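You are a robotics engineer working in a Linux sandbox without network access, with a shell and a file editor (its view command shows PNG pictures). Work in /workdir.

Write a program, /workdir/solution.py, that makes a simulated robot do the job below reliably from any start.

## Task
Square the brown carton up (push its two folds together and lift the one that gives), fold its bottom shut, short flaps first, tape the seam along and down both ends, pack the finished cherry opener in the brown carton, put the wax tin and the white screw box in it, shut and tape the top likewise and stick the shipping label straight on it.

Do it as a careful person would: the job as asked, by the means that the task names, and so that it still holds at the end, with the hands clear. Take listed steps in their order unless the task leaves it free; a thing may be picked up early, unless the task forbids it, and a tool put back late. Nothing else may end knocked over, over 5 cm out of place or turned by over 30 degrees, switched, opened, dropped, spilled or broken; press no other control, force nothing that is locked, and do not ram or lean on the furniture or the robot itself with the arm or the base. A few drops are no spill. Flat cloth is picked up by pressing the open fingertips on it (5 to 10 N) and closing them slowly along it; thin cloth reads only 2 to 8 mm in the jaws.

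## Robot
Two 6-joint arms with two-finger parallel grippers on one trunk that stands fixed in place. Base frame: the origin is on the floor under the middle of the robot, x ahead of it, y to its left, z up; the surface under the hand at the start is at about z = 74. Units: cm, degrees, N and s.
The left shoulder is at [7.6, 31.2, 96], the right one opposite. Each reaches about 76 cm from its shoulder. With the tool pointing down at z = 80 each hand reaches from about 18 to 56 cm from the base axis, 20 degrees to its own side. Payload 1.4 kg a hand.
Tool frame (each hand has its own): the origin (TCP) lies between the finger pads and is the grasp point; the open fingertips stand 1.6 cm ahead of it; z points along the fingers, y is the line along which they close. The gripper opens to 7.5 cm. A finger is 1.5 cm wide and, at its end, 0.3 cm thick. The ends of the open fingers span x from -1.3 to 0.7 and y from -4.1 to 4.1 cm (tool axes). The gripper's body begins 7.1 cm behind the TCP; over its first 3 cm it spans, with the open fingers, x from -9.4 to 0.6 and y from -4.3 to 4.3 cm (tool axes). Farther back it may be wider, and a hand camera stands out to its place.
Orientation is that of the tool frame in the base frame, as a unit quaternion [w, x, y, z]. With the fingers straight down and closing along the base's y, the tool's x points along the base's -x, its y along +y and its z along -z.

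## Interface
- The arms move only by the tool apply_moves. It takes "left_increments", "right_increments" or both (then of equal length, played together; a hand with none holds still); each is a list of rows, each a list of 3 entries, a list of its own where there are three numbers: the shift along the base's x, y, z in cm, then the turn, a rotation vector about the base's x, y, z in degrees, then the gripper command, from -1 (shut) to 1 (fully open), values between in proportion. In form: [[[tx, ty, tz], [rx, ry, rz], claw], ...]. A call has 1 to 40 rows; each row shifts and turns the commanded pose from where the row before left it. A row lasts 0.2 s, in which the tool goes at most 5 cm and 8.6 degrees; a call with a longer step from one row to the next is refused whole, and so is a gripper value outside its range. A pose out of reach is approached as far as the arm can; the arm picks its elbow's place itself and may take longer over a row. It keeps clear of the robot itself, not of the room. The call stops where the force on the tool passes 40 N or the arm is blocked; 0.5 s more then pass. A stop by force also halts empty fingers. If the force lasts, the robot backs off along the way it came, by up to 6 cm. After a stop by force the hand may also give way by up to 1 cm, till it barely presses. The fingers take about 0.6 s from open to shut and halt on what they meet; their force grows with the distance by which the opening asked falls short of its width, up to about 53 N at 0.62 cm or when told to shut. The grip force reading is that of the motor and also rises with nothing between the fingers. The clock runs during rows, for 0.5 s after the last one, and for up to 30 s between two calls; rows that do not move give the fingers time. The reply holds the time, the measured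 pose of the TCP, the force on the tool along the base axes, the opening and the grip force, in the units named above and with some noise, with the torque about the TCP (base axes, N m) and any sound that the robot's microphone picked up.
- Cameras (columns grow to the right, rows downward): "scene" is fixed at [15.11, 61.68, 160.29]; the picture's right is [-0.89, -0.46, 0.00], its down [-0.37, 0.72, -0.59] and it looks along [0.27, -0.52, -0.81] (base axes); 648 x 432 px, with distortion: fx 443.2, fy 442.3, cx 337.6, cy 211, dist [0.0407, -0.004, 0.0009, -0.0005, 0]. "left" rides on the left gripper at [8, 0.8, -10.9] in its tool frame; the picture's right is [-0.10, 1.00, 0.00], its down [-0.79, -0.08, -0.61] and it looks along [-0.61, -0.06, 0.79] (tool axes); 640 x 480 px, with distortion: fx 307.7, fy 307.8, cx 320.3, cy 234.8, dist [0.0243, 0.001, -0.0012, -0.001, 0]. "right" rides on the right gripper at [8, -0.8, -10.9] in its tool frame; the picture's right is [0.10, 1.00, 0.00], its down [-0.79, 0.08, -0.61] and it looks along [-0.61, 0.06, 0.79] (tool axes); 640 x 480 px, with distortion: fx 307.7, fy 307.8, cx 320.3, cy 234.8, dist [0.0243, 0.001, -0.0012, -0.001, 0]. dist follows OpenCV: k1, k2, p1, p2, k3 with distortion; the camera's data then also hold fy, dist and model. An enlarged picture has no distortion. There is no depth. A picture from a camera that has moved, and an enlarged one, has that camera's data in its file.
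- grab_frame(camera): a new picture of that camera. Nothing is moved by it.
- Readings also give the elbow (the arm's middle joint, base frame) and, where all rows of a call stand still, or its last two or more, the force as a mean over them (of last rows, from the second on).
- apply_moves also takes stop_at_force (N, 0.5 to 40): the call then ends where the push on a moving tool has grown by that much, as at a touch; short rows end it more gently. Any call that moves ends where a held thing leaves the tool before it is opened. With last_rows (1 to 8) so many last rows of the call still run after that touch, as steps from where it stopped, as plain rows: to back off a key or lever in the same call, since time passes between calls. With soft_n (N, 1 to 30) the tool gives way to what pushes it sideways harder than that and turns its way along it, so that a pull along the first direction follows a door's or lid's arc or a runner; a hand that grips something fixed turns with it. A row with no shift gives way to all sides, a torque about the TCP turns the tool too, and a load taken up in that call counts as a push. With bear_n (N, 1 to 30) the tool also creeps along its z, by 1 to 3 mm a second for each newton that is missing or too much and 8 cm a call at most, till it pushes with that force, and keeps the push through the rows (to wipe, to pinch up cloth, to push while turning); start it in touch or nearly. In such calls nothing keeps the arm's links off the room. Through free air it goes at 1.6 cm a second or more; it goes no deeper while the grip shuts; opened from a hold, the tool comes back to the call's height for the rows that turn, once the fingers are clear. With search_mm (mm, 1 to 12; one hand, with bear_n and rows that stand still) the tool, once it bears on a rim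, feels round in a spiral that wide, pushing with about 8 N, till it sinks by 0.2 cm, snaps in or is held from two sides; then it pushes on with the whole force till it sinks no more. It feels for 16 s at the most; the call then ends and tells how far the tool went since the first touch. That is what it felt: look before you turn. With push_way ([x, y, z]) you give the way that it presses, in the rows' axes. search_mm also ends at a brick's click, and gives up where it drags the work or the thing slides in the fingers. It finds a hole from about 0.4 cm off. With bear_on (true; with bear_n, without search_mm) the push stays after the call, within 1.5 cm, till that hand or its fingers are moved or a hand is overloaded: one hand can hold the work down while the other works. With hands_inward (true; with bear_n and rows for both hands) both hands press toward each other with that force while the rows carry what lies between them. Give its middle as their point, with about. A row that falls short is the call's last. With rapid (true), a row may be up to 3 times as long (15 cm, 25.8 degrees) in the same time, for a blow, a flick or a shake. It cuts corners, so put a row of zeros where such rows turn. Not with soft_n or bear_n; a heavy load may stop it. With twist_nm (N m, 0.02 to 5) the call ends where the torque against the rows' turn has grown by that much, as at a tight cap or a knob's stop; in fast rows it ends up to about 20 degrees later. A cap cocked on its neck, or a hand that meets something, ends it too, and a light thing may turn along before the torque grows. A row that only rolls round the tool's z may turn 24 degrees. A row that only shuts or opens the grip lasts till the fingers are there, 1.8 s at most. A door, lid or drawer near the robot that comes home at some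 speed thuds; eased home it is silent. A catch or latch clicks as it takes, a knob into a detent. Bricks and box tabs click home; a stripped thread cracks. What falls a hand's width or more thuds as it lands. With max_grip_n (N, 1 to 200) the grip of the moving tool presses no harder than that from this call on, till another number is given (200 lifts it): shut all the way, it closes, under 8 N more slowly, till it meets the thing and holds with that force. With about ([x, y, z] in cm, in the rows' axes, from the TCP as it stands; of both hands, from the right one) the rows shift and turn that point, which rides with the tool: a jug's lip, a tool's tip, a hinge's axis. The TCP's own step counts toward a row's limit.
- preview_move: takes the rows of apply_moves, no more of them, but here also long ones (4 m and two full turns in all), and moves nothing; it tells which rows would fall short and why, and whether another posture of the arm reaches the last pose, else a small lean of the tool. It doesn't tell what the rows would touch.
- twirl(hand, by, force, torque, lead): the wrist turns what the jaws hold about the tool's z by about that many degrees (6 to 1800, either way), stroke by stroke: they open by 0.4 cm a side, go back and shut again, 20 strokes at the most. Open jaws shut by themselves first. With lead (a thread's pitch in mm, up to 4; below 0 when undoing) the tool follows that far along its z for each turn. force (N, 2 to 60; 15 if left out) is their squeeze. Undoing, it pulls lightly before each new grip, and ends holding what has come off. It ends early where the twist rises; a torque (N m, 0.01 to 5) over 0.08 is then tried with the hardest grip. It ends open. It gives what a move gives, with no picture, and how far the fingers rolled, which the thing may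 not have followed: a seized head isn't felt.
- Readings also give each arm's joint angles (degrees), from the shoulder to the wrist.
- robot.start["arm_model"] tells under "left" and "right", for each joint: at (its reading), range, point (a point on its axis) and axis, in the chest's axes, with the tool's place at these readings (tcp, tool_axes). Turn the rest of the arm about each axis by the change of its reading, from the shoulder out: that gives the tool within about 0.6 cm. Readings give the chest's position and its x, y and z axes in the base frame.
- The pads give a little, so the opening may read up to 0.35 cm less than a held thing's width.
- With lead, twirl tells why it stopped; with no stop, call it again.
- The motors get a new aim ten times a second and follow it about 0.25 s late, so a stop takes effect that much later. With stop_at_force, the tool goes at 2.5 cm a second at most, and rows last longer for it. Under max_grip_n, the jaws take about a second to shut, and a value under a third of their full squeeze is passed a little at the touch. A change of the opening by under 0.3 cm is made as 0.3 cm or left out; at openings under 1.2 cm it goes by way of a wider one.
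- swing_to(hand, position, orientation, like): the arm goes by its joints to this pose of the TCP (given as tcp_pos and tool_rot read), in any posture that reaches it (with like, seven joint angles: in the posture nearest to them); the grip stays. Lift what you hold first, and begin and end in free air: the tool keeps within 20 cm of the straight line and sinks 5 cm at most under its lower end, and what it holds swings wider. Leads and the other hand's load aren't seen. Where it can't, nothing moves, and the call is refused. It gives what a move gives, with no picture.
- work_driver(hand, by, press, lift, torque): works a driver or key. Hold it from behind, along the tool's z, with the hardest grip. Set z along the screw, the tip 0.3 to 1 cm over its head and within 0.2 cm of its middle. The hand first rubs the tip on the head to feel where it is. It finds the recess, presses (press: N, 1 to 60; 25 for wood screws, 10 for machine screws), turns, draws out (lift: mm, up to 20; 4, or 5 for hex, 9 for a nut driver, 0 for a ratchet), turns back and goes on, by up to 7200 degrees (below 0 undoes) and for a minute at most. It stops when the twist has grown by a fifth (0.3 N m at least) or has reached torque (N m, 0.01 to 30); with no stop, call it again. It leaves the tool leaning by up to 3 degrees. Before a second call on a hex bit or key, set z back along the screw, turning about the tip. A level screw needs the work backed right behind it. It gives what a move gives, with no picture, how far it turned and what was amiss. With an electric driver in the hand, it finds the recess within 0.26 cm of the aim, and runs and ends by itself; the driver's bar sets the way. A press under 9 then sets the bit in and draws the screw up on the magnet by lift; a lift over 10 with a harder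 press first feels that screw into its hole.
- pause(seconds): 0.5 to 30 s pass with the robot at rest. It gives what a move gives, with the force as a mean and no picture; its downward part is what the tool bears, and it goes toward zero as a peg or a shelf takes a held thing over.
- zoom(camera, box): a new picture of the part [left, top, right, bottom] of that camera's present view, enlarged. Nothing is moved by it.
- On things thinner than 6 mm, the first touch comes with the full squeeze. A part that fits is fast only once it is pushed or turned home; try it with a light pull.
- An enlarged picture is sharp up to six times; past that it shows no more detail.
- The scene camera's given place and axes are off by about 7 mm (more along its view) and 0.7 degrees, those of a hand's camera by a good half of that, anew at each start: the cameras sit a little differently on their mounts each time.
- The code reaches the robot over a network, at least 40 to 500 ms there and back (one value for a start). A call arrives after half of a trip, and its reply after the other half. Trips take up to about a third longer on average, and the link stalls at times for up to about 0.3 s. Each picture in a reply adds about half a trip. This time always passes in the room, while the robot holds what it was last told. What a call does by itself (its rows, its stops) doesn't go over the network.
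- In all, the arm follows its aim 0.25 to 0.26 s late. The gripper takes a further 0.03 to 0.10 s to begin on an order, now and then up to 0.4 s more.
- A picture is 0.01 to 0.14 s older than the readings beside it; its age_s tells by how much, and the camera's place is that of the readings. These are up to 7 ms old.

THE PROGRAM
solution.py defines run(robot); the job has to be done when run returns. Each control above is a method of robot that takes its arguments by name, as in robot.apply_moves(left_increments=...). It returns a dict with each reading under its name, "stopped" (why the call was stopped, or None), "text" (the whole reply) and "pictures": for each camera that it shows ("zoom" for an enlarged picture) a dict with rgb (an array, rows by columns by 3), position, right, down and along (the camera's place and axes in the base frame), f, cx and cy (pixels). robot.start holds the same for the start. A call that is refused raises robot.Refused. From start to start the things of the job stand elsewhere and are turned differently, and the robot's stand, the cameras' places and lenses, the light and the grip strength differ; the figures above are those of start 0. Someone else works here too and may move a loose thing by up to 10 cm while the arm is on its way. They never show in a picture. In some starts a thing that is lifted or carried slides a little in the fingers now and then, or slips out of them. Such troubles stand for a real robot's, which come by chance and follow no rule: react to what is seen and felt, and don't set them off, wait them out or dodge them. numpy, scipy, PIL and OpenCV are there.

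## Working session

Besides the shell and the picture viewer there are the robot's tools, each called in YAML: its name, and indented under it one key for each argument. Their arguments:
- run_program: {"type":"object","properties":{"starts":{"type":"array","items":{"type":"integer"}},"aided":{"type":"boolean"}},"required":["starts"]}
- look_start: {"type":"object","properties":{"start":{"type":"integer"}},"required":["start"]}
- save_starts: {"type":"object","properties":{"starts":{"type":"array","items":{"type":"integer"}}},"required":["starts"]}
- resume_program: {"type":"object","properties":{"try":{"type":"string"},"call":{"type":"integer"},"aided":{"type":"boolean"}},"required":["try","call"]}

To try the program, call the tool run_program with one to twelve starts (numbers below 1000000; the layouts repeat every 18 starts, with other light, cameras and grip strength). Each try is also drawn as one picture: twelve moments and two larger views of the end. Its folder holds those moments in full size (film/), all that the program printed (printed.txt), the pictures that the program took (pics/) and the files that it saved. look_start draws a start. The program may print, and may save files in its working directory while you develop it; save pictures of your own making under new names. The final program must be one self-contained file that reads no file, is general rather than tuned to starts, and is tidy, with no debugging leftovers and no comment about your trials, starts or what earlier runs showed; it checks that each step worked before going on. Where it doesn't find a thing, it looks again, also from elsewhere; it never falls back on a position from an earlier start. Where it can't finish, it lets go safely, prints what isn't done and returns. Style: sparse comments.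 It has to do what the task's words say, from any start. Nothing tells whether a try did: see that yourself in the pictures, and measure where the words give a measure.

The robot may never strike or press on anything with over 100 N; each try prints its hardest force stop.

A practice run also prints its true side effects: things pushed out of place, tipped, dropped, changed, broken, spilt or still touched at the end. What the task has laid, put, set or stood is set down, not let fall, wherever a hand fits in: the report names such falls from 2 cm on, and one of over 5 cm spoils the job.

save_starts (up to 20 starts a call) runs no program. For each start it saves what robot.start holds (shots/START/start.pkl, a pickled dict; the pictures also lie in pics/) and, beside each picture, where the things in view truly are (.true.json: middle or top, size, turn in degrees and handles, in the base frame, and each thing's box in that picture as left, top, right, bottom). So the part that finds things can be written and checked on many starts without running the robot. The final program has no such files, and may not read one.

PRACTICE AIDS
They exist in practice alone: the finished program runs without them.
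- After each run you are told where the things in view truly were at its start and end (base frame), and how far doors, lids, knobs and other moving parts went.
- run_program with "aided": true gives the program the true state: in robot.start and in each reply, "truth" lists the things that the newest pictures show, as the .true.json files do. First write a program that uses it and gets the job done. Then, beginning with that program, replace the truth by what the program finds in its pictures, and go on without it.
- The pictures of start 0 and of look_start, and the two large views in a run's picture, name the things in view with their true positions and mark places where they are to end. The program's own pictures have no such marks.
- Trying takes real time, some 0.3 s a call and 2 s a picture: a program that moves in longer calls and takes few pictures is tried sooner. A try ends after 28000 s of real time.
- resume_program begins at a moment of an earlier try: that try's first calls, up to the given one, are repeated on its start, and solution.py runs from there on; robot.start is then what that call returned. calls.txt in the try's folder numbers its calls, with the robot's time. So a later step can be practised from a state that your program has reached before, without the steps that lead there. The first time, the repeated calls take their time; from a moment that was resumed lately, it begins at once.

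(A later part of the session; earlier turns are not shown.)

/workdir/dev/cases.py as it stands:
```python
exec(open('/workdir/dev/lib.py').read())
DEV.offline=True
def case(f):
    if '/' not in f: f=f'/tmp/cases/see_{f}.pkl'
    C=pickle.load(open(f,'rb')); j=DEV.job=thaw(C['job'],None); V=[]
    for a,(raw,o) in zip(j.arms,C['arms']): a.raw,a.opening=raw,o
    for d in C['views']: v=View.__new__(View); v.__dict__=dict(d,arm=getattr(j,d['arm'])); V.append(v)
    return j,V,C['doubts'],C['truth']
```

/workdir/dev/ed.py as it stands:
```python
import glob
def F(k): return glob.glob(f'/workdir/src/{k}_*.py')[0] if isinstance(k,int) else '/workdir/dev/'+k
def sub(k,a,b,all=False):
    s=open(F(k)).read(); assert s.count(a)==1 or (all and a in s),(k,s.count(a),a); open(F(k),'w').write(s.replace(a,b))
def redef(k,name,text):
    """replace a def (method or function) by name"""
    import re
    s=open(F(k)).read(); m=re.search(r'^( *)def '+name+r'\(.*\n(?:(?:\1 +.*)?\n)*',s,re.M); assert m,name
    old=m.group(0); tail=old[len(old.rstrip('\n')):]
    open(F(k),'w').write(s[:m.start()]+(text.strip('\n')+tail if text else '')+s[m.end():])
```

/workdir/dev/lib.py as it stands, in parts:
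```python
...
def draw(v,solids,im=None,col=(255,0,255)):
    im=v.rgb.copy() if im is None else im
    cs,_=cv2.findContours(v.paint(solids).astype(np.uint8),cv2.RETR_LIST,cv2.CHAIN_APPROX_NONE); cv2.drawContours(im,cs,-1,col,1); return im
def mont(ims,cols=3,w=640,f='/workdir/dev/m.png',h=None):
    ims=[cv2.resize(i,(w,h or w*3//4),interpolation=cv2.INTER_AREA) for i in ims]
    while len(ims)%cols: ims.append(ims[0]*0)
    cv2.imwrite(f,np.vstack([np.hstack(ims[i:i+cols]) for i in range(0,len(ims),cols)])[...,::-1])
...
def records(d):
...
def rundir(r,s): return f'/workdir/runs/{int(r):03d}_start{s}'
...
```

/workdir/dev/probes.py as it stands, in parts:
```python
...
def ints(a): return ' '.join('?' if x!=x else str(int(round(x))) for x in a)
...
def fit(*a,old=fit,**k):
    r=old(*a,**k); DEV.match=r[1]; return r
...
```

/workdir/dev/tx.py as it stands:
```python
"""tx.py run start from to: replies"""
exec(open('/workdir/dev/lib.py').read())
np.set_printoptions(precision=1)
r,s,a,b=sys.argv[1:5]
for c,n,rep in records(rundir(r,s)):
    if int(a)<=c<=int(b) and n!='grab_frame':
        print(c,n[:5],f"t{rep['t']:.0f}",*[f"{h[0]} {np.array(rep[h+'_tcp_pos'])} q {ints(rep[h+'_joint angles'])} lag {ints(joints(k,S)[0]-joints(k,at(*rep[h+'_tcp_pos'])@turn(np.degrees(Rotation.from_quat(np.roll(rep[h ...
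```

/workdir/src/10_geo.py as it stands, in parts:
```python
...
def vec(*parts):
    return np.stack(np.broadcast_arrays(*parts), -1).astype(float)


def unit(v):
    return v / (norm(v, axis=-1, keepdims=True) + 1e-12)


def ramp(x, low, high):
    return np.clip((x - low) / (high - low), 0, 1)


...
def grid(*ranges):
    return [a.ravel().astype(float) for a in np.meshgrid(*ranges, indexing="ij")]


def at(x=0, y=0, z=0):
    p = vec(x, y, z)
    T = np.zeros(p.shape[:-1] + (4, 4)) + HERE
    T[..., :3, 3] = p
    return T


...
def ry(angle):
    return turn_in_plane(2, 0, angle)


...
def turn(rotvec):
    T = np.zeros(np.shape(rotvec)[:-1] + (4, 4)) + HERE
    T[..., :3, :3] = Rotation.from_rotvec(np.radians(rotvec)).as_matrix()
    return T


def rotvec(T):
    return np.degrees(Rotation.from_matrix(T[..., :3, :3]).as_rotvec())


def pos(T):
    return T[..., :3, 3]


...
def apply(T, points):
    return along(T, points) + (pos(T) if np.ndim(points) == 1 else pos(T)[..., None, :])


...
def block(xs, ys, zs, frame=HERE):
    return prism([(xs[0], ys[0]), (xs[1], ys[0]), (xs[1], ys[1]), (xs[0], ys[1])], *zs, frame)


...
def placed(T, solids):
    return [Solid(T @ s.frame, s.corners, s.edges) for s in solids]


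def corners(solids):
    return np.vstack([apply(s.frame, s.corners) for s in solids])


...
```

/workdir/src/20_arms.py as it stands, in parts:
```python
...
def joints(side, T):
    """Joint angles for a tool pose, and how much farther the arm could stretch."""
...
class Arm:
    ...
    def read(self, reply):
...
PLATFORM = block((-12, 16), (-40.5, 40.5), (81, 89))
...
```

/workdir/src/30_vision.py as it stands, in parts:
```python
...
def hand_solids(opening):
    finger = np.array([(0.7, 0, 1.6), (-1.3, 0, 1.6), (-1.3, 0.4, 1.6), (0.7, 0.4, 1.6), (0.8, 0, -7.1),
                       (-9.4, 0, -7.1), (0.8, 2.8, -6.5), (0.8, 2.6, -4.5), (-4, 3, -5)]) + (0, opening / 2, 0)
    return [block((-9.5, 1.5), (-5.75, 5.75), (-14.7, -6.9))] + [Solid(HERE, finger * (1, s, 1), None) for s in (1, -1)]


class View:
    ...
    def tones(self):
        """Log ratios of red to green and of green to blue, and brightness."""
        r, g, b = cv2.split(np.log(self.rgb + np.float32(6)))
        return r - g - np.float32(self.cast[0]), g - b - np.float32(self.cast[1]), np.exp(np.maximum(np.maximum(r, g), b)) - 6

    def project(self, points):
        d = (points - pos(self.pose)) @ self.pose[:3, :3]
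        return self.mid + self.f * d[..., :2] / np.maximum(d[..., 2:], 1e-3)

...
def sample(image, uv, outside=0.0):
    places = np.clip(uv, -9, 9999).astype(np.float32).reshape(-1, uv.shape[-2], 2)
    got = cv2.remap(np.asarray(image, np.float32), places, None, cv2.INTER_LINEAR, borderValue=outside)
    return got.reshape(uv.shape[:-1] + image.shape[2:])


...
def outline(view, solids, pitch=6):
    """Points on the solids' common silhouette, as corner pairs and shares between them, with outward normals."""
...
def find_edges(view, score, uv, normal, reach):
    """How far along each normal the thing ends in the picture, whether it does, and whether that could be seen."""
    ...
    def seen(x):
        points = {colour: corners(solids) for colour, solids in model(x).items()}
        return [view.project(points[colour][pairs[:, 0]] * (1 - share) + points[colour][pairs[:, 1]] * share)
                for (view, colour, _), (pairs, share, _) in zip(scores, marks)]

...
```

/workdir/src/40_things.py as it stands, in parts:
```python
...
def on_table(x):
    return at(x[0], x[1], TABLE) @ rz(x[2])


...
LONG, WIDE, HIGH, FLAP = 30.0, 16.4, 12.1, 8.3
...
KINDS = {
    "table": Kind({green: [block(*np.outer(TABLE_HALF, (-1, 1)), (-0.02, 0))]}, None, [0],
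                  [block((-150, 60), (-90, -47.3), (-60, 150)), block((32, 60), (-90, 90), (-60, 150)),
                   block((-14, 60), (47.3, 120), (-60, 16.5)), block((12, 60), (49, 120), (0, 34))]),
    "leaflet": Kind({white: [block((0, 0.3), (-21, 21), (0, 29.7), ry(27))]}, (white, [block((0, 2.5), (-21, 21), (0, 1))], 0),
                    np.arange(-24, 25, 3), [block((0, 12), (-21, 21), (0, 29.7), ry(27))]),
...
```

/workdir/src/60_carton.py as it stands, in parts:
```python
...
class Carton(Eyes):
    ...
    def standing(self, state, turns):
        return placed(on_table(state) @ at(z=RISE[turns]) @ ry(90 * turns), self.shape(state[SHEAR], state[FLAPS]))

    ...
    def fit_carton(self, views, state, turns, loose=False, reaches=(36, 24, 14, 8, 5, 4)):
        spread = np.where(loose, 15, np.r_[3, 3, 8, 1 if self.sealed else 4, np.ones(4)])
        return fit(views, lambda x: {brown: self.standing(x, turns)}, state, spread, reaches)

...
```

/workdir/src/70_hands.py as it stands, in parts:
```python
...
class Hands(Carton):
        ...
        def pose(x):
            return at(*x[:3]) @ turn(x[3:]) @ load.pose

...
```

View /workdir/dev/m.png

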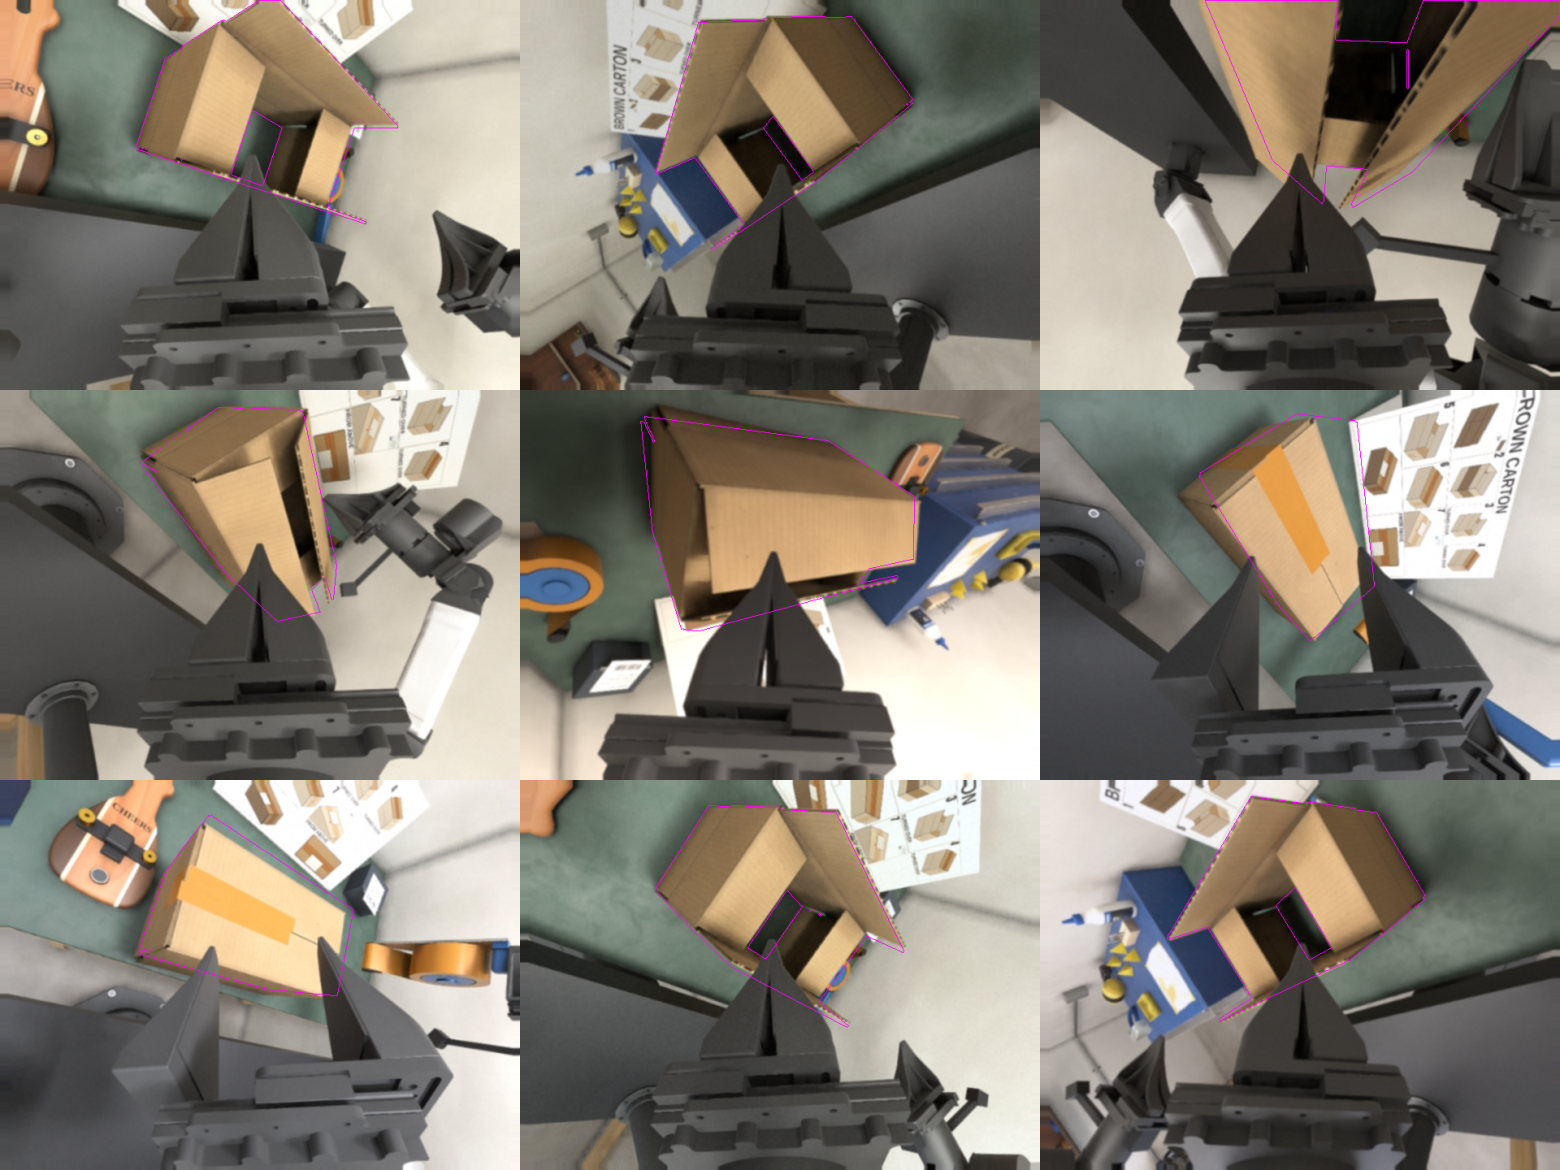

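```bash
cd /workdir && cat > dev/t2.py <<'E'
exec(open('/workdir/dev/lib.py').read())
def P(r,h): return at(*r[h+'_tcp_pos'])@turn(np.degrees(Rotation.from_quat(np.roll(r[h+'_tool_rot'],-1)).as_rotvec()))
def C(p):
    T=at(*p['position']); a=unit(vec(*p['along'])); d=unit(np.cross(a,p['right'])); T[:3,:3]=vec(np.cross(d,a),d,a); return T
for s in (0,1,5,7):
    R=records(rundir(83,s)); cam={h:inv(P(R[0][2],h))@C(R[0][2]['pictures'][h]) for h in('left','right')}; E=[]
    for c,n,r in R[1:]:
        if 'left_tcp_pos' in r: last=r
        for h,p in r['pictures'].items():
            if h!='scene': d=inv(P(last,h)@cam[h])@C(p); E.append((c,norm(pos(d)),norm(rotvec(d)),p.get('age_s',-1),*(joints(1 if h=='left' else -1,last['sent'][h!='left'])[0]-joints(1 if h=='left' else -1,P(last,h))[0])))
    E=np.array(E); print(s,np.percentile(E[:,1:4],[50,90,100],axis=0).T.round(2).tolist()); print(E[np.argsort(-E[:,2])[:3]]); print(E[np.isin(E[:,0],{0:(596,229),7:(208,)}.get(s,()))]); print(E[np.argsort(-np.abs(E[:,4:]).max(1))[:2]])
print([k for k in [r for c,n,r in R if n=='grab_frame'][0]])
E
dev/py dev/t2.py;  dev/py dev/tx.py 83 0 592 596 l; dev/py dev/tx.py 83 0 227 229 l
```

```text
0 [[0.13, 0.22, 0.32], [0.11, 0.19, 0.6], [0.04, 0.05, 0.06]]
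[[596.    0.1   0.6   0.    0.6   0.7   0.    0.   -1.3   0.3]
 [540.    0.1   0.3   0.   -0.1   0.1   0.4  -0.1   0.3   0.1]
 [548.    0.2   0.3   0.   -2.   -0.2  -0.2  -1.2   2.5   1.6]]
[[229.    0.2   0.3   0.   -0.4   0.2  -0.1   0.7  -1.8  -0.2]
 [596.    0.1   0.6   0.    0.6   0.7   0.    0.   -1.3   0.3]]
[[104.    0.2   0.3   0.    1.1   0.8  -1.3   2.7  -0.1   3. ]
 [177.    0.2   0.1   0.    0.4   0.6  -0.3  -2.6  -1.1   1.7]]
1 [[0.11, 0.27, 0.34], [0.15, 0.22, 0.36], [0.04, 0.05, 0.05]]
[[151.    0.1   0.4   0.    0.1   0.2  -0.2   0.1  -0.2   0.4]
 [111.    0.1   0.3   0.    0.3  -0.1  -0.4   0.3  -0.3   0. ]
 [109.    0.3   0.3   0.    0.2  -0.1  -0.1   0.1  -0.2   0.4]]
[]
[[289.    0.1   0.1   0.    1.3  -0.7   0.6  -2.4  -0.7   3.1]
 [355.    0.1   0.2   0.    0.6  -0.8  -0.5   2.3  -0.7   0.5]]
5 [[0.09, 0.19, 0.21], [0.14, 0.26, 0.34], [0.04, 0.05, 0.06]]
[[132.    0.2   0.3   0.    0.5   0.2  -0.8   0.6  -0.4   1.2]
 [ 35.    0.1   0.3   0.   -0.1   0.4  -0.4   0.5  -0.3  -0. ]
 [110.    0.1   0.3   0.    0.   -0.5  -0.4   0.5   0.2   0. ]]
[]
[[164.    0.1   0.1   0.   -0.    0.7  -1.4   2.2   0.5  -1.1]
 [211.    0.    0.1   0.    0.1   0.2   0.2   2.   -0.8   0.5]]
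7 [[0.13, 0.28, 0.35], [0.13, 0.22, 0.5], [0.08, 0.1, 0.1]]
[[297.    0.2   0.5   0.1  -0.3  -0.4  -0.2  -0.   -0.   -0.3]
 [ 18.    0.1   0.4   0.1  -0.3  -0.2   0.3  -0.3   0.3   0.2]
 [145.    0.3   0.4   0.1  -0.   -0.7   0.6  -0.3   0.2   0.7]]
[[208.    0.2   0.1   0.1  -0.6  -0.1  -0.    0.5   0.5  -0.2]]
[[93.   0.2  0.1  0.1 -1.1 -0.5 -0.1 -0.7  0.7 -1.9]
 [91.   0.1  0.2  0.1  0.6 -0.5  0.2 -1.8  0.2  1.6]]
['stopped', 'text', 'taken', 'truth', 'pictures']
592 apply t1223 l [ 16.3   4.9 122. ] q 77 -49 0 120 22 96 -34 lag 0 0 0 1 1 -1 F 0 0 1 o5.98 g0 |  
593 apply t1225 l [ 13.8  11.3 121.2] q 89 -61 0 120 35 108 -34 lag -1 0 -1 1 1 0 F 1 -2 -1 o5.98 g0 |  
594 apply t1229 l [ 13.8  11.3 121.2] q 90 -61 0 120 35 109 -34 lag 0 0 -1 1 1 0 F 2 -1 -1 o5.98 g0 |  
595 apply t1232 l [ 29.6  19.6 100.5] q 40 -23 0 122 54 103 -57 lag 1 1 0 0 -1 0 F -2 -1 0 o5.98 g0 |  
227 apply t495 l [ 12.8  10.7 124.6] q 96 -52 0 106 43 118 -15 lag -1 0 -1 1 2 -1 F 2 0 0 o5.98 g0 |  
228 apply t499 l [ 24.3  16.1 111. ] q 73 -34 0 116 69 126 -79 lag 0 0 0 1 -2 0 F -1 0 0 o5.98 g0 |  
```

```bash
cd /workdir && cat > dev/t2.py <<'E'
exec(open('/workdir/dev/cases.py').read())
ims=[]
for f in ('83_0_596','83_0_229','83_7_208'):
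    j,V,D,T=case(f); print(j.state,T)
    for v in V:
        im=draw(v,j.room['carton']); hand=v.pose@inv(v.arm.camera)
        draw(v,placed(hand,hand_solids(v.opening)),im,(0,255,0)); draw(v,[PLATFORM],im,(255,0,0))
        for n in('leaflet','table','label'): draw(v,placed(j.place[n],sum(KINDS[n].looks.values(),[])),im,(0,255,255))
        ims.append(im)
mont(ims,3,520)
E
dev/py dev/t2.py
```

```text
[41.7  1.6  3.8 88.5 90.  90.  90.  90. ] (array([41.8,  1.6,  5. , 88.9, 90.3, 90. , 89.8, 95.9]), 90, 80.2)
[35.7 -0.3  1.2 87.6 90.  90.  90.  90. ] (array([35.6, -0.5,  1.5, 88. , 90.5, 97.5, 90.4,  nan]), 90, 88.4)
[34.6  0.2 -6.5 87.9 90.  90.  90.  90. ] (array([36. , -0.3, -4.9, 87.7, 89.5, 96.9, 90.4,  nan]), 90, 88.4)
```

View /workdir/dev/m.png

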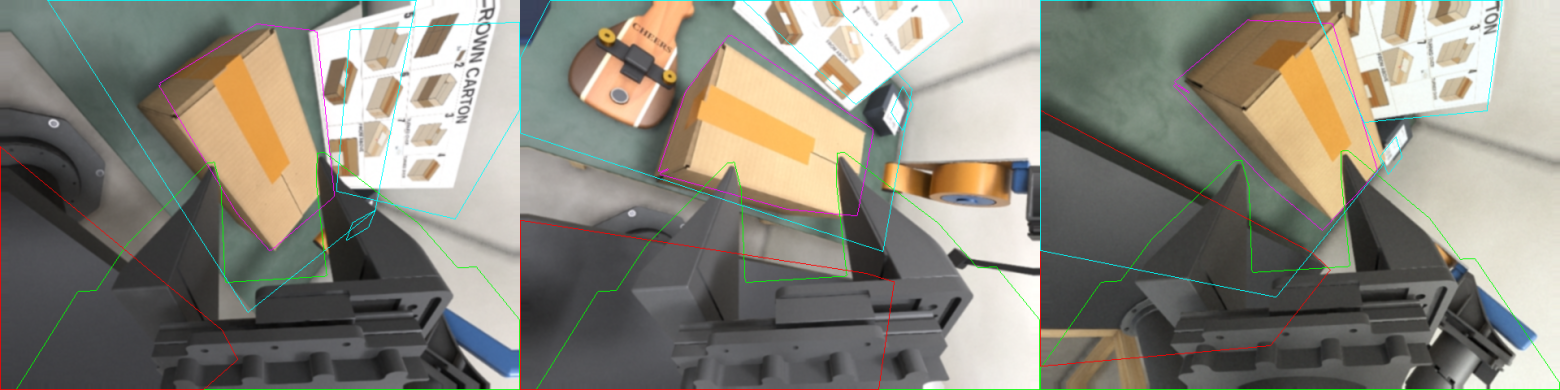

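```bash
cd /workdir && cat > dev/t2.py <<'E'
exec(open('/workdir/dev/lib.py').read())
for s in (0,1,5,7):
    R=records(rundir(83,s)); E=[]
    for c,n,r in R[1:]:
        if 'left_tcp_pos' in r: last=r; lc=c
        for h,p in r['pictures'].items():
            if s==0 and c in (596,229,598,186): print(c,last['t'],r['taken'],p['age_s'],r['text'][:200],{k:v for k,v in p.items() if k not in('dist','file','f','cx','cy','fy')}, last['text'][:150])
E
dev/py dev/t2.py; sed -n '594,600p;227,230p' runs/083_start0/calls.txt; ls runs/083_start0/pics | sed -n 600,603p
```

```text
229 499.1  0.046 taken {'position': array([ 22.2,  23. , 122.4]), 'right': array([ 0.3, -0.8,  0.5]), 'down': array([-0.9, -0.3,  0.1]), 'along': array([ 0.1, -0.5, -0.8]), 'model': 'radial', 'age_s': 0.046} t: 499.1
left_tcp_pos: [24.29, 16.12, 111.0]
left_tool_rot: [0.222, 0.872, 0.301, 0.315]
left_force: [-1.3, 0.1, 0.4]
left_torque: [-0.02, -0.06, 0.06
596 1231.7  0.028 taken {'position': array([ 26.1,  28.5, 109.9]), 'right': array([ 0.9, -0.2,  0.5]), 'down': array([-0.4, -0.7,  0.5]), 'along': array([ 0.3, -0.7, -0.7]), 'model': 'radial', 'age_s': 0.028} t: 1231.7
left_tcp_pos: [29.62, 19.55, 100.52]
left_tool_rot: [0.204, 0.711, 0.658, 0.14]
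left_force: [-1.8, -0.7, 0.2]
left_torque: [0.02, 0.0, 0.04]
598 1235.2  0.03 taken {'position': array([ 36.9,  10.9, 110.6]), 'right': array([ 0.6, -0.2,  0.8]), 'down': array([-0.8, -0.2,  0.6]), 'along': array([ 0.1, -1. , -0.3]), 'model': 'radial', 'age_s': 0.03} t: 1235.2
left_tcp_pos: [37.78, -2.09, 106.89]
left_tool_rot: [0.465, 0.74, 0.483, 0.051]
left_force: [0.9, -0.9, 1.1]
left_torque: [0.05, 0.07, -0.01
227 495.4 s apply_moves
228 499.1 s apply_moves
229 499.2 s grab_frame
230 501.4 s apply_moves
594 1228.6 s apply_moves
595 1231.7 s apply_moves
596 1231.7 s grab_frame
597 1235.2 s apply_moves
598 1235.3 s grab_frame
599 1236.9 s apply_moves
600 1237.0 s grab_frame
```

```bash
cd /workdir && cat > dev/t2.py <<'E'
exec(open('/workdir/dev/cases.py').read())
np.set_printoptions(precision=1)
E=[]
for f in sorted(glob.glob('/tmp/cases/see*')):
    j,V,D,T=case(f)
    if T is None or '_5_1' in f or '_5_2' in f: continue
    x=np.where(np.isnan(T[0]),j.state,T[0]); S=j.standing(x,j.turns)
    for v in V:
        hand=v.pose@inv(v.arm.camera)
        def model(p): v.pose=hand@at(-4.4,0,-16.6)@turn(p)@at(4.4,0,16.6)@v.arm.camera; return {brown:S}
        p,m=fit([v],model,(0,0,0),(4,4,4),(30,20,12,8,5))
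        E.append(p)
        if norm(p)>2: print(f[11:-4],v.call,v.arm.name,p,round(m,2),ints(v.raw))
print(len(E),np.percentile(np.abs(E),[50,90],axis=0))
E
dev/py dev/t2.py
```

```text
see_83_0_071 69 left [ 0.1 -0.1 -2.6] 0.8 -9 17 93 67 -62 -104
see_83_0_071 71 right [ 0.5  0.1 -3.2] 0.89 1 -41 116 75 13 -73
see_83_0_291 285 left [-0.8  0.8  2.4] 0.88 -36 -45 141 42 1 90
see_83_0_596 596 left [-4.8  0.4  6.8] 0.94 -40 -23 123 54 13 57
see_83_0_670 664 left [ 0.9 -1.5  6.1] 0.65 -17 -16 137 28 -14 90
see_83_1_071 69 left [ 0.8 -0.1 -3.4] 0.6 11 -17 123 75 -59 -94
see_83_1_071 71 right [ 0.3 -0.1 -5.5] 0.79 25 -30 111 74 12 -57
see_83_1_123 119 right [1.6 1.  1. ] 0.75 45 0 105 28 7 -50
see_83_7_072 72 right [ 0.  -0.5 -2. ] 0.95 37 -37 113 73 -5 -44
210 [[0.2 0.2 0.4]
 [0.6 0.8 1.1]]
```

```bash
cd /workdir && cat > dev/t2.py <<'E'
exec(open('/workdir/dev/lib.py').read())
np.set_printoptions(precision=2)
def P(r,h): return at(*r[h+'_tcp_pos'])@turn(np.degrees(Rotation.from_quat(np.roll(r[h+'_tool_rot'],-1)).as_rotvec()))
def C(p):
    T=at(*p['position']); a=unit(vec(*p['along'])); d=unit(np.cross(a,p['right'])); T[:3,:3]=vec(np.cross(d,a),d,a); return T
for s in (0,7):
    R=records(rundir(83,s)); cam={h:inv(P(R[0][2],h))@C(R[0][2]['pictures'][h]) for h in('left','right')}; E=[]
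    for (_,_,a),(c,n,r),(_,_,b) in zip(R[1:],R[2:],R[3:]):
        for h,p in r['pictures'].items():
            i=h!='left'
            if h!='scene' and 'sent' in a and 'sent' in b and np.allclose(a['sent'][i],b['sent'][i]):
                J=lambda T: joints(1-2*i,T)[0]; q0,q1,q2=J(P(a,h)),J(C(p)@inv(cam[h])),J(P(b,h))
                E.append((q1-q0,q2-q1,q2-q0))
                if c in(596,229): print(c,q1-q0,q2-q1)
    E=np.array(E); print(s,len(E)); print(np.sqrt((E**2).mean(0))); print(np.abs(E).max(0))
E
dev/py dev/t2.py
```

```text
0 70
[[0.4  0.17 0.2  0.25 0.24 0.4 ]
 [0.4  0.16 0.17 0.24 0.23 0.4 ]
 [0.11 0.1  0.09 0.11 0.11 0.14]]
[[1.19 0.44 0.74 0.81 0.84 0.97]
 [1.2  0.41 0.7  0.8  0.81 1.04]
 [0.44 0.32 0.24 0.3  0.31 0.56]]
7 56
[[0.48 0.31 0.31 0.25 0.28 0.51]
 [0.5  0.31 0.32 0.28 0.3  0.52]
 [0.12 0.08 0.07 0.09 0.14 0.12]]
[[1.06 0.75 0.73 0.89 0.7  1.02]
 [1.22 0.77 0.8  1.05 0.89 1.01]
 [0.55 0.25 0.19 0.26 0.45 0.37]]
```

```bash
cd /workdir && cat > dev/t2.py <<'E'
exec(open('/workdir/dev/lib.py').read())
np.set_printoptions(precision=2)
def P(r,h): return at(*r[h+'_tcp_pos'])@turn(np.degrees(Rotation.from_quat(np.roll(r[h+'_tool_rot'],-1)).as_rotvec()))
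def C(p):
    T=at(*p['position']); a=unit(vec(*p['along'])); d=unit(np.cross(a,p['right'])); T[:3,:3]=vec(np.cross(d,a),d,a); return T
for s in (0,7):
  R=records(rundir(83,s))
  for h in('left','right'):
    cam=inv(P(R[0][2],h))@C(R[0][2]['pictures'][h]); E=[]; A=[]; y=[]
    for c,n,r in R[1:]:
        if 'left_tcp_pos' in r: a=r
        if h in r['pictures']: T=C(r['pictures'][h]); d=inv(P(a,h))@T@inv(cam); E.append(np.r_[pos(d),rotvec(d)]); A.append(np.c_[P(a,h)[:3,:3],np.eye(3)]); y.append(pos(T)-pos(P(a,h)))
    E=np.array(E); print(s,h,E.mean(0),E.std(0)); A=np.vstack(A); y=np.concatenate(y); c=np.linalg.lstsq(A,y,rcond=None)[0]; print(c,(y-A@c).std())
E
dev/py dev/t2.py
```

```text
0 left [ 0.14  0.03  0.02 -0.03 -0.02 -0.02] [0.07 0.07 0.04 0.06 0.08 0.1 ]
[  8.01   0.78 -10.93   0.1    0.01  -0.03] 0.031805285005259504
0 right [ 0.05 -0.01  0.06  0.01 -0.05  0.  ] [0.04 0.04 0.03 0.06 0.08 0.07]
[  8.01  -0.78 -10.93   0.04   0.02   0.01] 0.02863452347305883
7 left [ 0.12 -0.11 -0.05  0.03 -0.02  0.04] [0.12 0.08 0.07 0.07 0.08 0.11]
[  8.01   0.79 -10.94   0.08   0.11  -0.06] 0.034560229450707
7 right [-0.03 -0.04  0.05  0.06  0.02  0.05] [0.05 0.05 0.04 0.09 0.08 0.07]
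[  8.01  -0.78 -10.93   0.02   0.06   0.02] 0.025519235342664995
```

```bash
cd /workdir && cat >> dev/cases.py <<'E'
def marks(v,solids,colour=brown,reach=4):
    pairs,share,normal=outline(v,solids); P=corners(solids); uv=v.project(P[pairs[:,0]]*(1-share)+P[pairs[:,1]]*share); im=v.rgb.copy()
    if len(uv):
        gap,good,clear=find_edges(v,(255*colour(*v.tones())).astype(np.uint8),uv,normal,reach)
        for p,g,k,c in zip(uv,gap,good,clear): cv2.circle(im,(int(p[0]),int(p[1])),2,(0,255,0) if k and abs(g)<.7*reach else (255,255,0) if k else (255,0,0) if c else (0,0,255),-1)
    return im
E
cat > dev/t2.py <<'E'
exec(open('/workdir/dev/cases.py').read())
ims=[]
for f in ('83_5_126','83_0_327','83_0_674','83_7_120'):
    j,V,D,T=case(f); x=np.where(np.isnan(T[0]),j.state,T[0]); x,m=j.fit_carton(V,x,j.turns); print(x-T[0],m)
    for v in V: ims.append(marks(v,j.standing(x,j.turns))[:330])
mont(ims,3,520,h=268)
E
dev/py dev/t2.py
```

```text
[ 0.4  0.1  0.2 -0.3 -0.6  0.  -0.4  0. ] 0.6611418047882136
[ 0.3  0.3  0.1 -0.1  0.1  0.2 -0.   0. ] 0.6623931623931624
[ 0.1  0.3 -0.9 -0.5 -0.   0.   0.   0. ] 0.6859205776173285
[ 0.6 -0.  -1.2  1.4  0.2  0.4 -0.1  0.2] 0.7492877492877493
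```

View /workdir/dev/m.png

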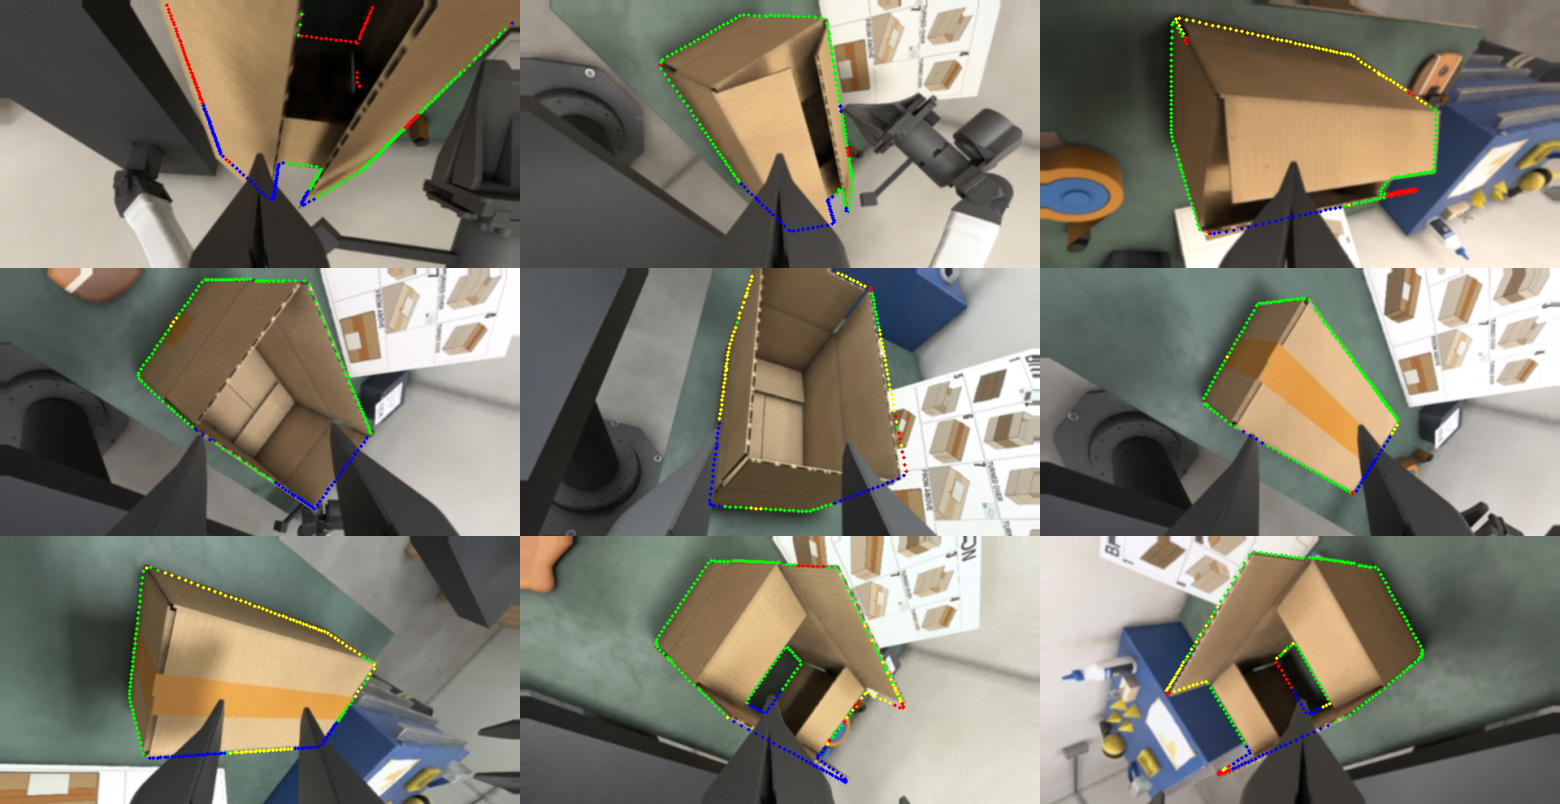

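```bash
cd /workdir && cat > /tmp/e.py <<'E'
exec(open('/workdir/dev/ed.py').read())
redef(60,'fit_carton','''
    def fit_carton(self, views, state, turns, loose=False, reaches=(36, 24, 14, 8, 5, 4)):
        """The state that fits the views best, and the match. Each camera may wobble a little."""
        cameras = [view.pose for view in views]
        inside = [block((-7.5, 7.5), (-14, 14), (1, HIGH))] * (turns != 0)

        def model(x):
            for view, camera, wobble in zip(views, cameras, x[8:].reshape(-1, 3)):
                view.pose = camera @ at(z=-30) @ turn(wobble) @ at(z=30)
            return {brown: self.standing(x, turns) + placed(on_table(x), inside)}

        spread = np.where(loose, 15, np.r_[3, 3, 8, 1 if self.sealed else 4, np.ones(4)])
        wobbles = np.tile((0.25, 0.25, 0.4), len(views))
        x, match = fit(views, model, np.r_[state, 0 * wobbles], np.r_[spread, wobbles], reaches)
        model(np.r_[state, 0 * wobbles])
        return x[:8], match
''')
E
python3 /tmp/e.py; cat > dev/t2.py <<'E'
exec(open('/workdir/dev/cases.py').read())
np.set_printoptions(precision=1)
E=[]
for f in sorted(glob.glob('/tmp/cases/*'))[int(sys.argv[1])::2]:
    j,V,D,T=case(f)
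    if T is None or ('_5_' in f and int(f[-7:-4])>126): continue
    t=np.where(np.isnan(T[0]),j.state,T[0]); out=[]; loose=np.zeros(8,bool); S=np.tile(j.state,(len(D)+1,1))
    for s,(p,v) in zip(S[1:],D): s[p]=v; loose[p]=True
    R=[j.fit_carton(V,s,j.turns,loose&(s<80),*([(30,16,10,7)] if 'con' in f else [])) for s in S]
    ok=[r for r in R if np.abs(r[0]-t)[3:].max()<12]; bad=[r for r in R if np.abs(r[0]-t)[3:].max()>=12]
    a=max(ok,key=lambda r:r[1],default=(t*0,0)); b=max(bad,key=lambda r:r[1],default=(t*0,0))
    if 'see' in f: E.append(np.r_[(a[0]-t)[:4],a[1]])
    if a[1]<.8 or b[1]>a[1]-.05 or norm((a[0]-t)[:2])>.9 or abs(a[0]-t)[2]>2: print(f[11:-4],len(V),(a[0]-t)[:4],round(a[1],2),'false',ints(b[0][3:]),round(b[1],2),'true',ints(t[3:]))
print(np.percentile(E,[5,50,95],axis=0).round(2).tolist())
E
dev/py dev/t2.py 0 > /tmp/o1 & dev/py dev/t2.py 1 > /tmp/o2; wait; sort /tmp/o1 /tmp/o2
```

```text
con_83_0_126 2 [-0.4  0.8 -0.6  1.6] 0.91 false 0 0 0 0 0 0 true 89 0 98 0 97
con_83_0_532 2 [-0.1  0.2 -0.5  0.1] 0.78 false 0 0 0 0 0 0 true 89 53 88 47 96
con_83_1_115 2 [-33.7   0.2   0.1 -88.8] 0 false 89 58 92 -1 92 0.52 true 89 1 97 0 96
con_83_5_075 2 [-0.7 -0.3 -0.1 -2.7] 0.8 false 0 0 0 0 0 0 true 92 0 0 0 0
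con_83_5_105 2 [-0.5  1.1 -0.6  0.2] 0.94 false 0 0 0 0 0 0 true 90 0 97 0 96
see_83_0_071 2 [-0.1  0.1 -3.2  0.3] 0.9 false 0 0 0 0 0 0 true 92 0 0 0 0
see_83_0_118 2 [ 0.3  0.4 -0.9  0.2] 0.94 false 89 1 92 -1 20 0.92 true 89 0 98 0 97
see_83_0_156 4 [ 0.2  0.2 -0.6  0.1] 0.91 false 88 90 90 90 90 0.88 true 88 53 98 53 97Traceback (most recent call last):
  File "/workdir/dev/t2.py", line 9, in <module>
    R=[j.fit_carton(V,s,j.turns,loose&(s<80),*([(30,16,10,7)] if 'con' in f else [])) for s in S]
       ~~~~~~~~~~~~^^^^^^^^^^^^^^^^^^^^^^^^^^^^^^^^^^^^^^^^^^^^^^^^^^^^^^^^^^^^^^^^^^
  File "probes.py", line 15, in <lambda>
  File "probes.py", line 31, in _
  File "probes.py", line 15, in <lambda>
  File "/workdir/src/60_carton.py", line 60, in fit_carton
    inside = [block((-7.5, 7.5), (-14, 14), (1, HIGH))] * (turns != 0)
             ~~~~~~~~~~~~~~~~~~~~~~~~~~~~~~~~~~~~~~~~~~~^~~~~~~~~~~~~~
TypeError: can't multiply sequence by non-int of type 'numpy.bool'
Traceback (most recent call last):
  File "/workdir/dev/t2.py", line 9, in <module>
    R=[j.fit_carton(V,s,j.turns,loose&(s<80),*([(30,16,10,7)] if 'con' in f else [])) for s in S]
       ~~~~~~~~~~~~^^^^^^^^^^^^^^^^^^^^^^^^^^^^^^^^^^^^^^^^^^^^^^^^^^^^^^^^^^^^^^^^^^
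  File "probes.py", line 15, in <lambda>
  File "probes.py", line 31, in _
  File "probes.py", line 15, in <lambda>
  File "/workdir/src/60_carton.py", line 60, in fit_carton
    inside = [block((-7.5, 7.5), (-14, 14), (1, HIGH))] * (turns != 0)
             ~~~~~~~~~~~~~~~~~~~~~~~~~~~~~~~~~~~~~~~~~~~^~~~~~~~~~~~~~
TypeError: can't multiply sequence by non-int of type 'numpy.bool'
```

```bash
cd /workdir && sed -i 's/(1, HIGH))\] \* (turns != 0)/(1, HIGH))] if turns else []/' src/60_carton.py; dev/py dev/t2.py 0 > /tmp/o1 & dev/py dev/t2.py 1 > /tmp/o2; wait; sort /tmp/o1 /tmp/o2 | sed 's/false 0 0 0 0 0 0//'
```

```text
[[-0.2, -0.18, -0.75, -0.48, 0.84], [0.11, 0.09, -0.2, 0.02, 0.92], [0.56, 0.39, 0.56, 0.65, 1.0]]
[[-0.31, -0.13, -1.48, -0.79, 0.81], [0.08, 0.12, -0.32, -0.01, 0.94], [0.53, 0.45, 0.37, 0.74, 1.0]]
con_83_0_126 2 [-0.4  0.8 -0.6  1.6] 0.91  true 89 0 98 0 97
con_83_0_532 2 [-0.1  0.2 -0.5  0.1] 0.78  true 89 53 88 47 96
con_83_1_115 2 [-33.7   0.2   0.1 -88.8] 0 false 89 58 92 -1 92 0.52 true 89 1 97 0 96
con_83_5_075 2 [-0.7 -0.3 -0.1 -2.7] 0.8  true 92 0 0 0 0
con_83_5_105 2 [-0.5  1.1 -0.6  0.2] 0.94  true 90 0 97 0 96
see_83_0_071 2 [-0.1  0.1 -3.2  0.3] 0.9  true 92 0 0 0 0
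see_83_0_118 2 [ 0.3  0.4 -0.9  0.2] 0.94 false 89 1 92 -1 20 0.92 true 89 0 98 0 97
see_83_0_156 4 [ 0.2  0.2 -0.6  0.1] 0.91 false 88 90 90 90 90 0.88 true 88 53 98 53 97
see_83_0_229 1 [-1.3  0.6 -0.4 -0.1] 0.91  true 88 90 98 90 90
see_83_0_488 2 [ 0.2  0.3 -0.8 -0.1] 0.91 false 88 0 92 2 6 0.93 true 88 -1 86 1 96
see_83_0_596 1 [-2.7 -0.3  5.2 -0.7] 0.51  true 89 90 90 90 96
see_83_0_670 4 [ 0.2  0.3 -0.3  0. ] 0.83 false 89 54 90 87 90 0.81 true 89 90 91 90 96
see_83_1_071 2 [ 0.2 -0.1 -6.4 -0.3] 0.88  true 88 0 0 0 0
see_83_1_107 2 [0.5 0.1 0.2 0.2] 0.94 false 89 1 92 -1 5 0.91 true 89 0 97 0 96
see_83_1_111 2 [ 0.6 -0.1  0.   0.3] 0.89 false 89 55 92 0 92 0.91 true 89 0 97 0 96
see_83_1_123 3 [-35.    0.6   5.2 -88.3] 0 false 88 58 92 52 92 0.7 true 88 1 97 53 96
see_83_1_155 4 [0.4 0.1 0.3 0.6] 0.95 false 89 90 90 90 90 0.9 true 88 53 97 53 96
see_83_1_274 4 [0.5 0.  0.4 0.6] 0.97 false 89 49 90 54 90 0.94 true 88 90 97 90 96
see_83_5_126 3 [ 0.2  0.1 -0.2  0. ] 0.89 false 88 35 92 53 92 0.85 true 88 53 97 53 96
see_83_7_081 2 [-0.1 -0.  -0.6 -0.1] 0.78  true 86 1 0 0 0
see_83_7_116 2 [0.5 0.1 0.1 0.7] 0.92 false 90 1 92 -1 9 0.88 true 89 1 97 0 97
see_83_7_173 1 [0.1 0.1 0.1 0.1] 0.7  true 88 53 97 43 96
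see_83_7_208 1 [0.9 0.1 0.  0.5] 0.89  true 88 90 97 90 90
see_83_7_266 4 [ 0.5 -0.  -0.3  0.5] 0.95 false 88 84 90 66 90 0.93 true 88 90 97 90 96
see_83_7_277 4 [ 0.5 -0.  -0.2  0.3] 0.99 false 88 53 90 55 90 0.97 true 88 90 97 90 96
see_83_7_285 4 [ 0.5 -0.1 -0.2  0.2] 0.97 false 88 84 90 52 90 0.98 true 88 90 97 90 96
```

```bash
cd /workdir && cat > dev/t2.py <<'E'
exec(open('/workdir/dev/cases.py').read())
np.set_printoptions(precision=1)
def behind(points, eye, solid):
    local, eye = apply(inv(solid.frame), points), apply(inv(solid.frame), eye)
    cuts = np.array([(bound - local) / (eye - local + 1e-9) for bound in (solid.corners.min(0), solid.corners.max(0))])
    return np.maximum(cuts.min(0).max(-1), 0.02) < cuts.max(0).min(-1)
A=np.arange(-6,103,3)
def curves(j,V,x):
    cameras=[v.pose for v in V]
    def model(p):
        for view, camera, wobble in zip(V, cameras, p[8:].reshape(-1, 3)): view.pose = camera @ at(z=-30) @ turn(wobble) @ at(z=30)
        return {brown: j.standing(p, j.turns) + placed(on_table(p), [block((-7.5, 7.5), (-14, 14), (1, HIGH))])}
    w=np.tile((.25,.25,.4),len(V)); p,m=fit(V,model,np.r_[x,0*w],np.r_[3,3,8,2,1,1,1,1,w],(36,24,14,8,5,4)); S=model(p)[brown]
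    G=[]
    for v in V:
        L=np.log(v.rgb[...,0]+np.float32(20)); G.append(ramp(cv2.morphologyEx(L,cv2.MORPH_GRADIENT,np.ones((5,5))),.12,.24))
    out=[]
    for i in range(4):
        k=3*i+1+j.sealed; flap=S[k]; end=2*j.sealed-1; length=(LONG,WIDE)[i%2]
        rim=np.vstack([vec(end*FLAP,np.linspace(.5,length-.5,20),0),vec(*grid(end*np.linspace(3,8,6),(.15,length-.15)),0)])
        P=apply(flap.frame@ry(-end*(A-p[4+i])),rim); tot=cnt=0
        for v,g in zip(V,G):
            uv=v.project(P); seen=(sample(v.hidden,uv,1.)==0)&~np.any([behind(P,pos(v.pose),s) for n,s in enumerate(S) if n!=k],0)&(norm(P-pos(v.pose),axis=-1)>15)
            tot=tot+(seen*sample(g,uv)).sum(1); cnt=cnt+seen.sum(1)
        out.append(tot/np.maximum(cnt,12))
    for v,c in zip(V,cameras): v.pose=c
    return np.array(out),p[:8],m
for f in sorted(glob.glob('/tmp/cases/see*'))[int(sys.argv[1])::2]:
    j,V,D,T=case(f)
    if T is None or ('_5_' in f and int(f[-7:-4])>126) or not D or not j.turns: continue
    t=np.where(np.isnan(T[0]),j.state,T[0]); C,p,m=curves(j,V,j.state); o=[]
    for i,c in enumerate(C):
        if i%2 and t[4:8:2].max()>20: continue
        near=np.abs(A-t[4+i])<8; far=(np.abs(A-t[4+i])>14)&(A<70)
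        o.append(f'{t[4+i]:3.0f}:{c[near].max():.2f}/{c[far].max():.2f}@{A[far][c[far].argmax()]:2d}'+('*' if c[far].max()>(c[near].max()-.12 if t[4+i]<70 else .65) else ' '))
    print(f[18:-4],len(V),*o)
E
dev/py dev/t2.py 0 > /tmp/o1 & dev/py dev/t2.py 1 > /tmp/o2; wait; sort /tmp/o1 /tmp/o2
```

```text
0_118 2   0:0.88/0.43@15   98:1.00/0.61@48    0:0.89/0.59@24   97:1.00/0.64@39 
0_122 2   0:0.94/0.46@15   98:1.00/0.57@48    0:0.90/0.32@48   97:1.00/0.49@63 
0_135 3   0:0.96/0.37@27   53:0.98/0.68@30 
0_148 3  53:0.92/0.51@39   53:0.92/0.60@69 
0_156 4  53:0.92/0.38@ 9   53:0.98/0.66@69 
0_291 4  90:0.30/0.33@-6   90:0.37/0.49@36 
0_488 2  -1:0.98/0.49@30   86:0.98/0.58@18    1:1.00/0.49@18   96:1.00/0.79@ 0*
0_492 2  -1:0.97/0.42@51   86:0.99/0.53@21    1:0.99/0.43@18   96:0.83/0.70@ 0*
0_505 3  53:0.98/0.68@30    1:0.95/0.28@36 
0_520 2  53:1.00/0.67@69   47:0.90/0.36@63 
0_528 4  53:1.00/0.65@69   47:0.97/0.41@63 
0_670 4  90:0.34/0.42@-6   90:0.65/0.50@15 
1_107 2   0:0.91/0.31@27   97:1.00/0.49@57    0:0.88/0.26@39   96:1.00/0.46@60 
1_111 2   0:0.97/0.34@15   97:1.00/0.68@ 0*   0:0.89/0.31@66   96:1.00/0.50@45 
1_123 3   1:0.83/0.30@18   53:0.97/0.52@ 3 
1_134 2   1:0.84/0.39@18   53:1.00/0.29@69 
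1_147 3  53:0.92/0.38@69   53:0.91/0.44@69 
1_155 4  53:1.00/0.47@69   53:0.96/0.48@69 
1_274 4  90:0.25/0.65@-3   90:0.40/0.35@21 
5_097 2   0:0.84/0.42@15   97:0.98/0.61@ 9    0:0.90/0.43@66   96:1.00/0.49@57 
5_101 2   0:0.77/0.43@18   97:1.00/0.40@69    0:0.97/0.31@18   96:1.00/0.70@54*
5_114 3   0:0.84/0.45@63   53:0.99/0.50@12 
5_126 3  53:0.74/0.31@39   53:0.88/0.56@69 
7_116 2   1:0.73/0.35@21   97:1.00/0.79@-3*   0:0.85/0.29@45   97:1.00/0.55@57 
7_120 2   1:0.85/0.44@21   97:0.96/0.57@-6    0:0.90/0.34@30   97:1.00/0.50@48 
7_134 3   1:0.63/0.47@18   43:1.00/0.47@24 
7_147 3  53:0.69/0.37@69   43:0.94/0.49@60 
7_155 4  53:0.84/0.42@69   43:1.00/0.60@60 
7_266 4  90:0.29/0.69@-3*  90:0.34/0.42@18 
7_277 4  90:0.30/0.36@ 9   90:0.37/0.63@24 
7_285 4  90:0.36/0.55@ 0   90:0.48/0.56@24 
```

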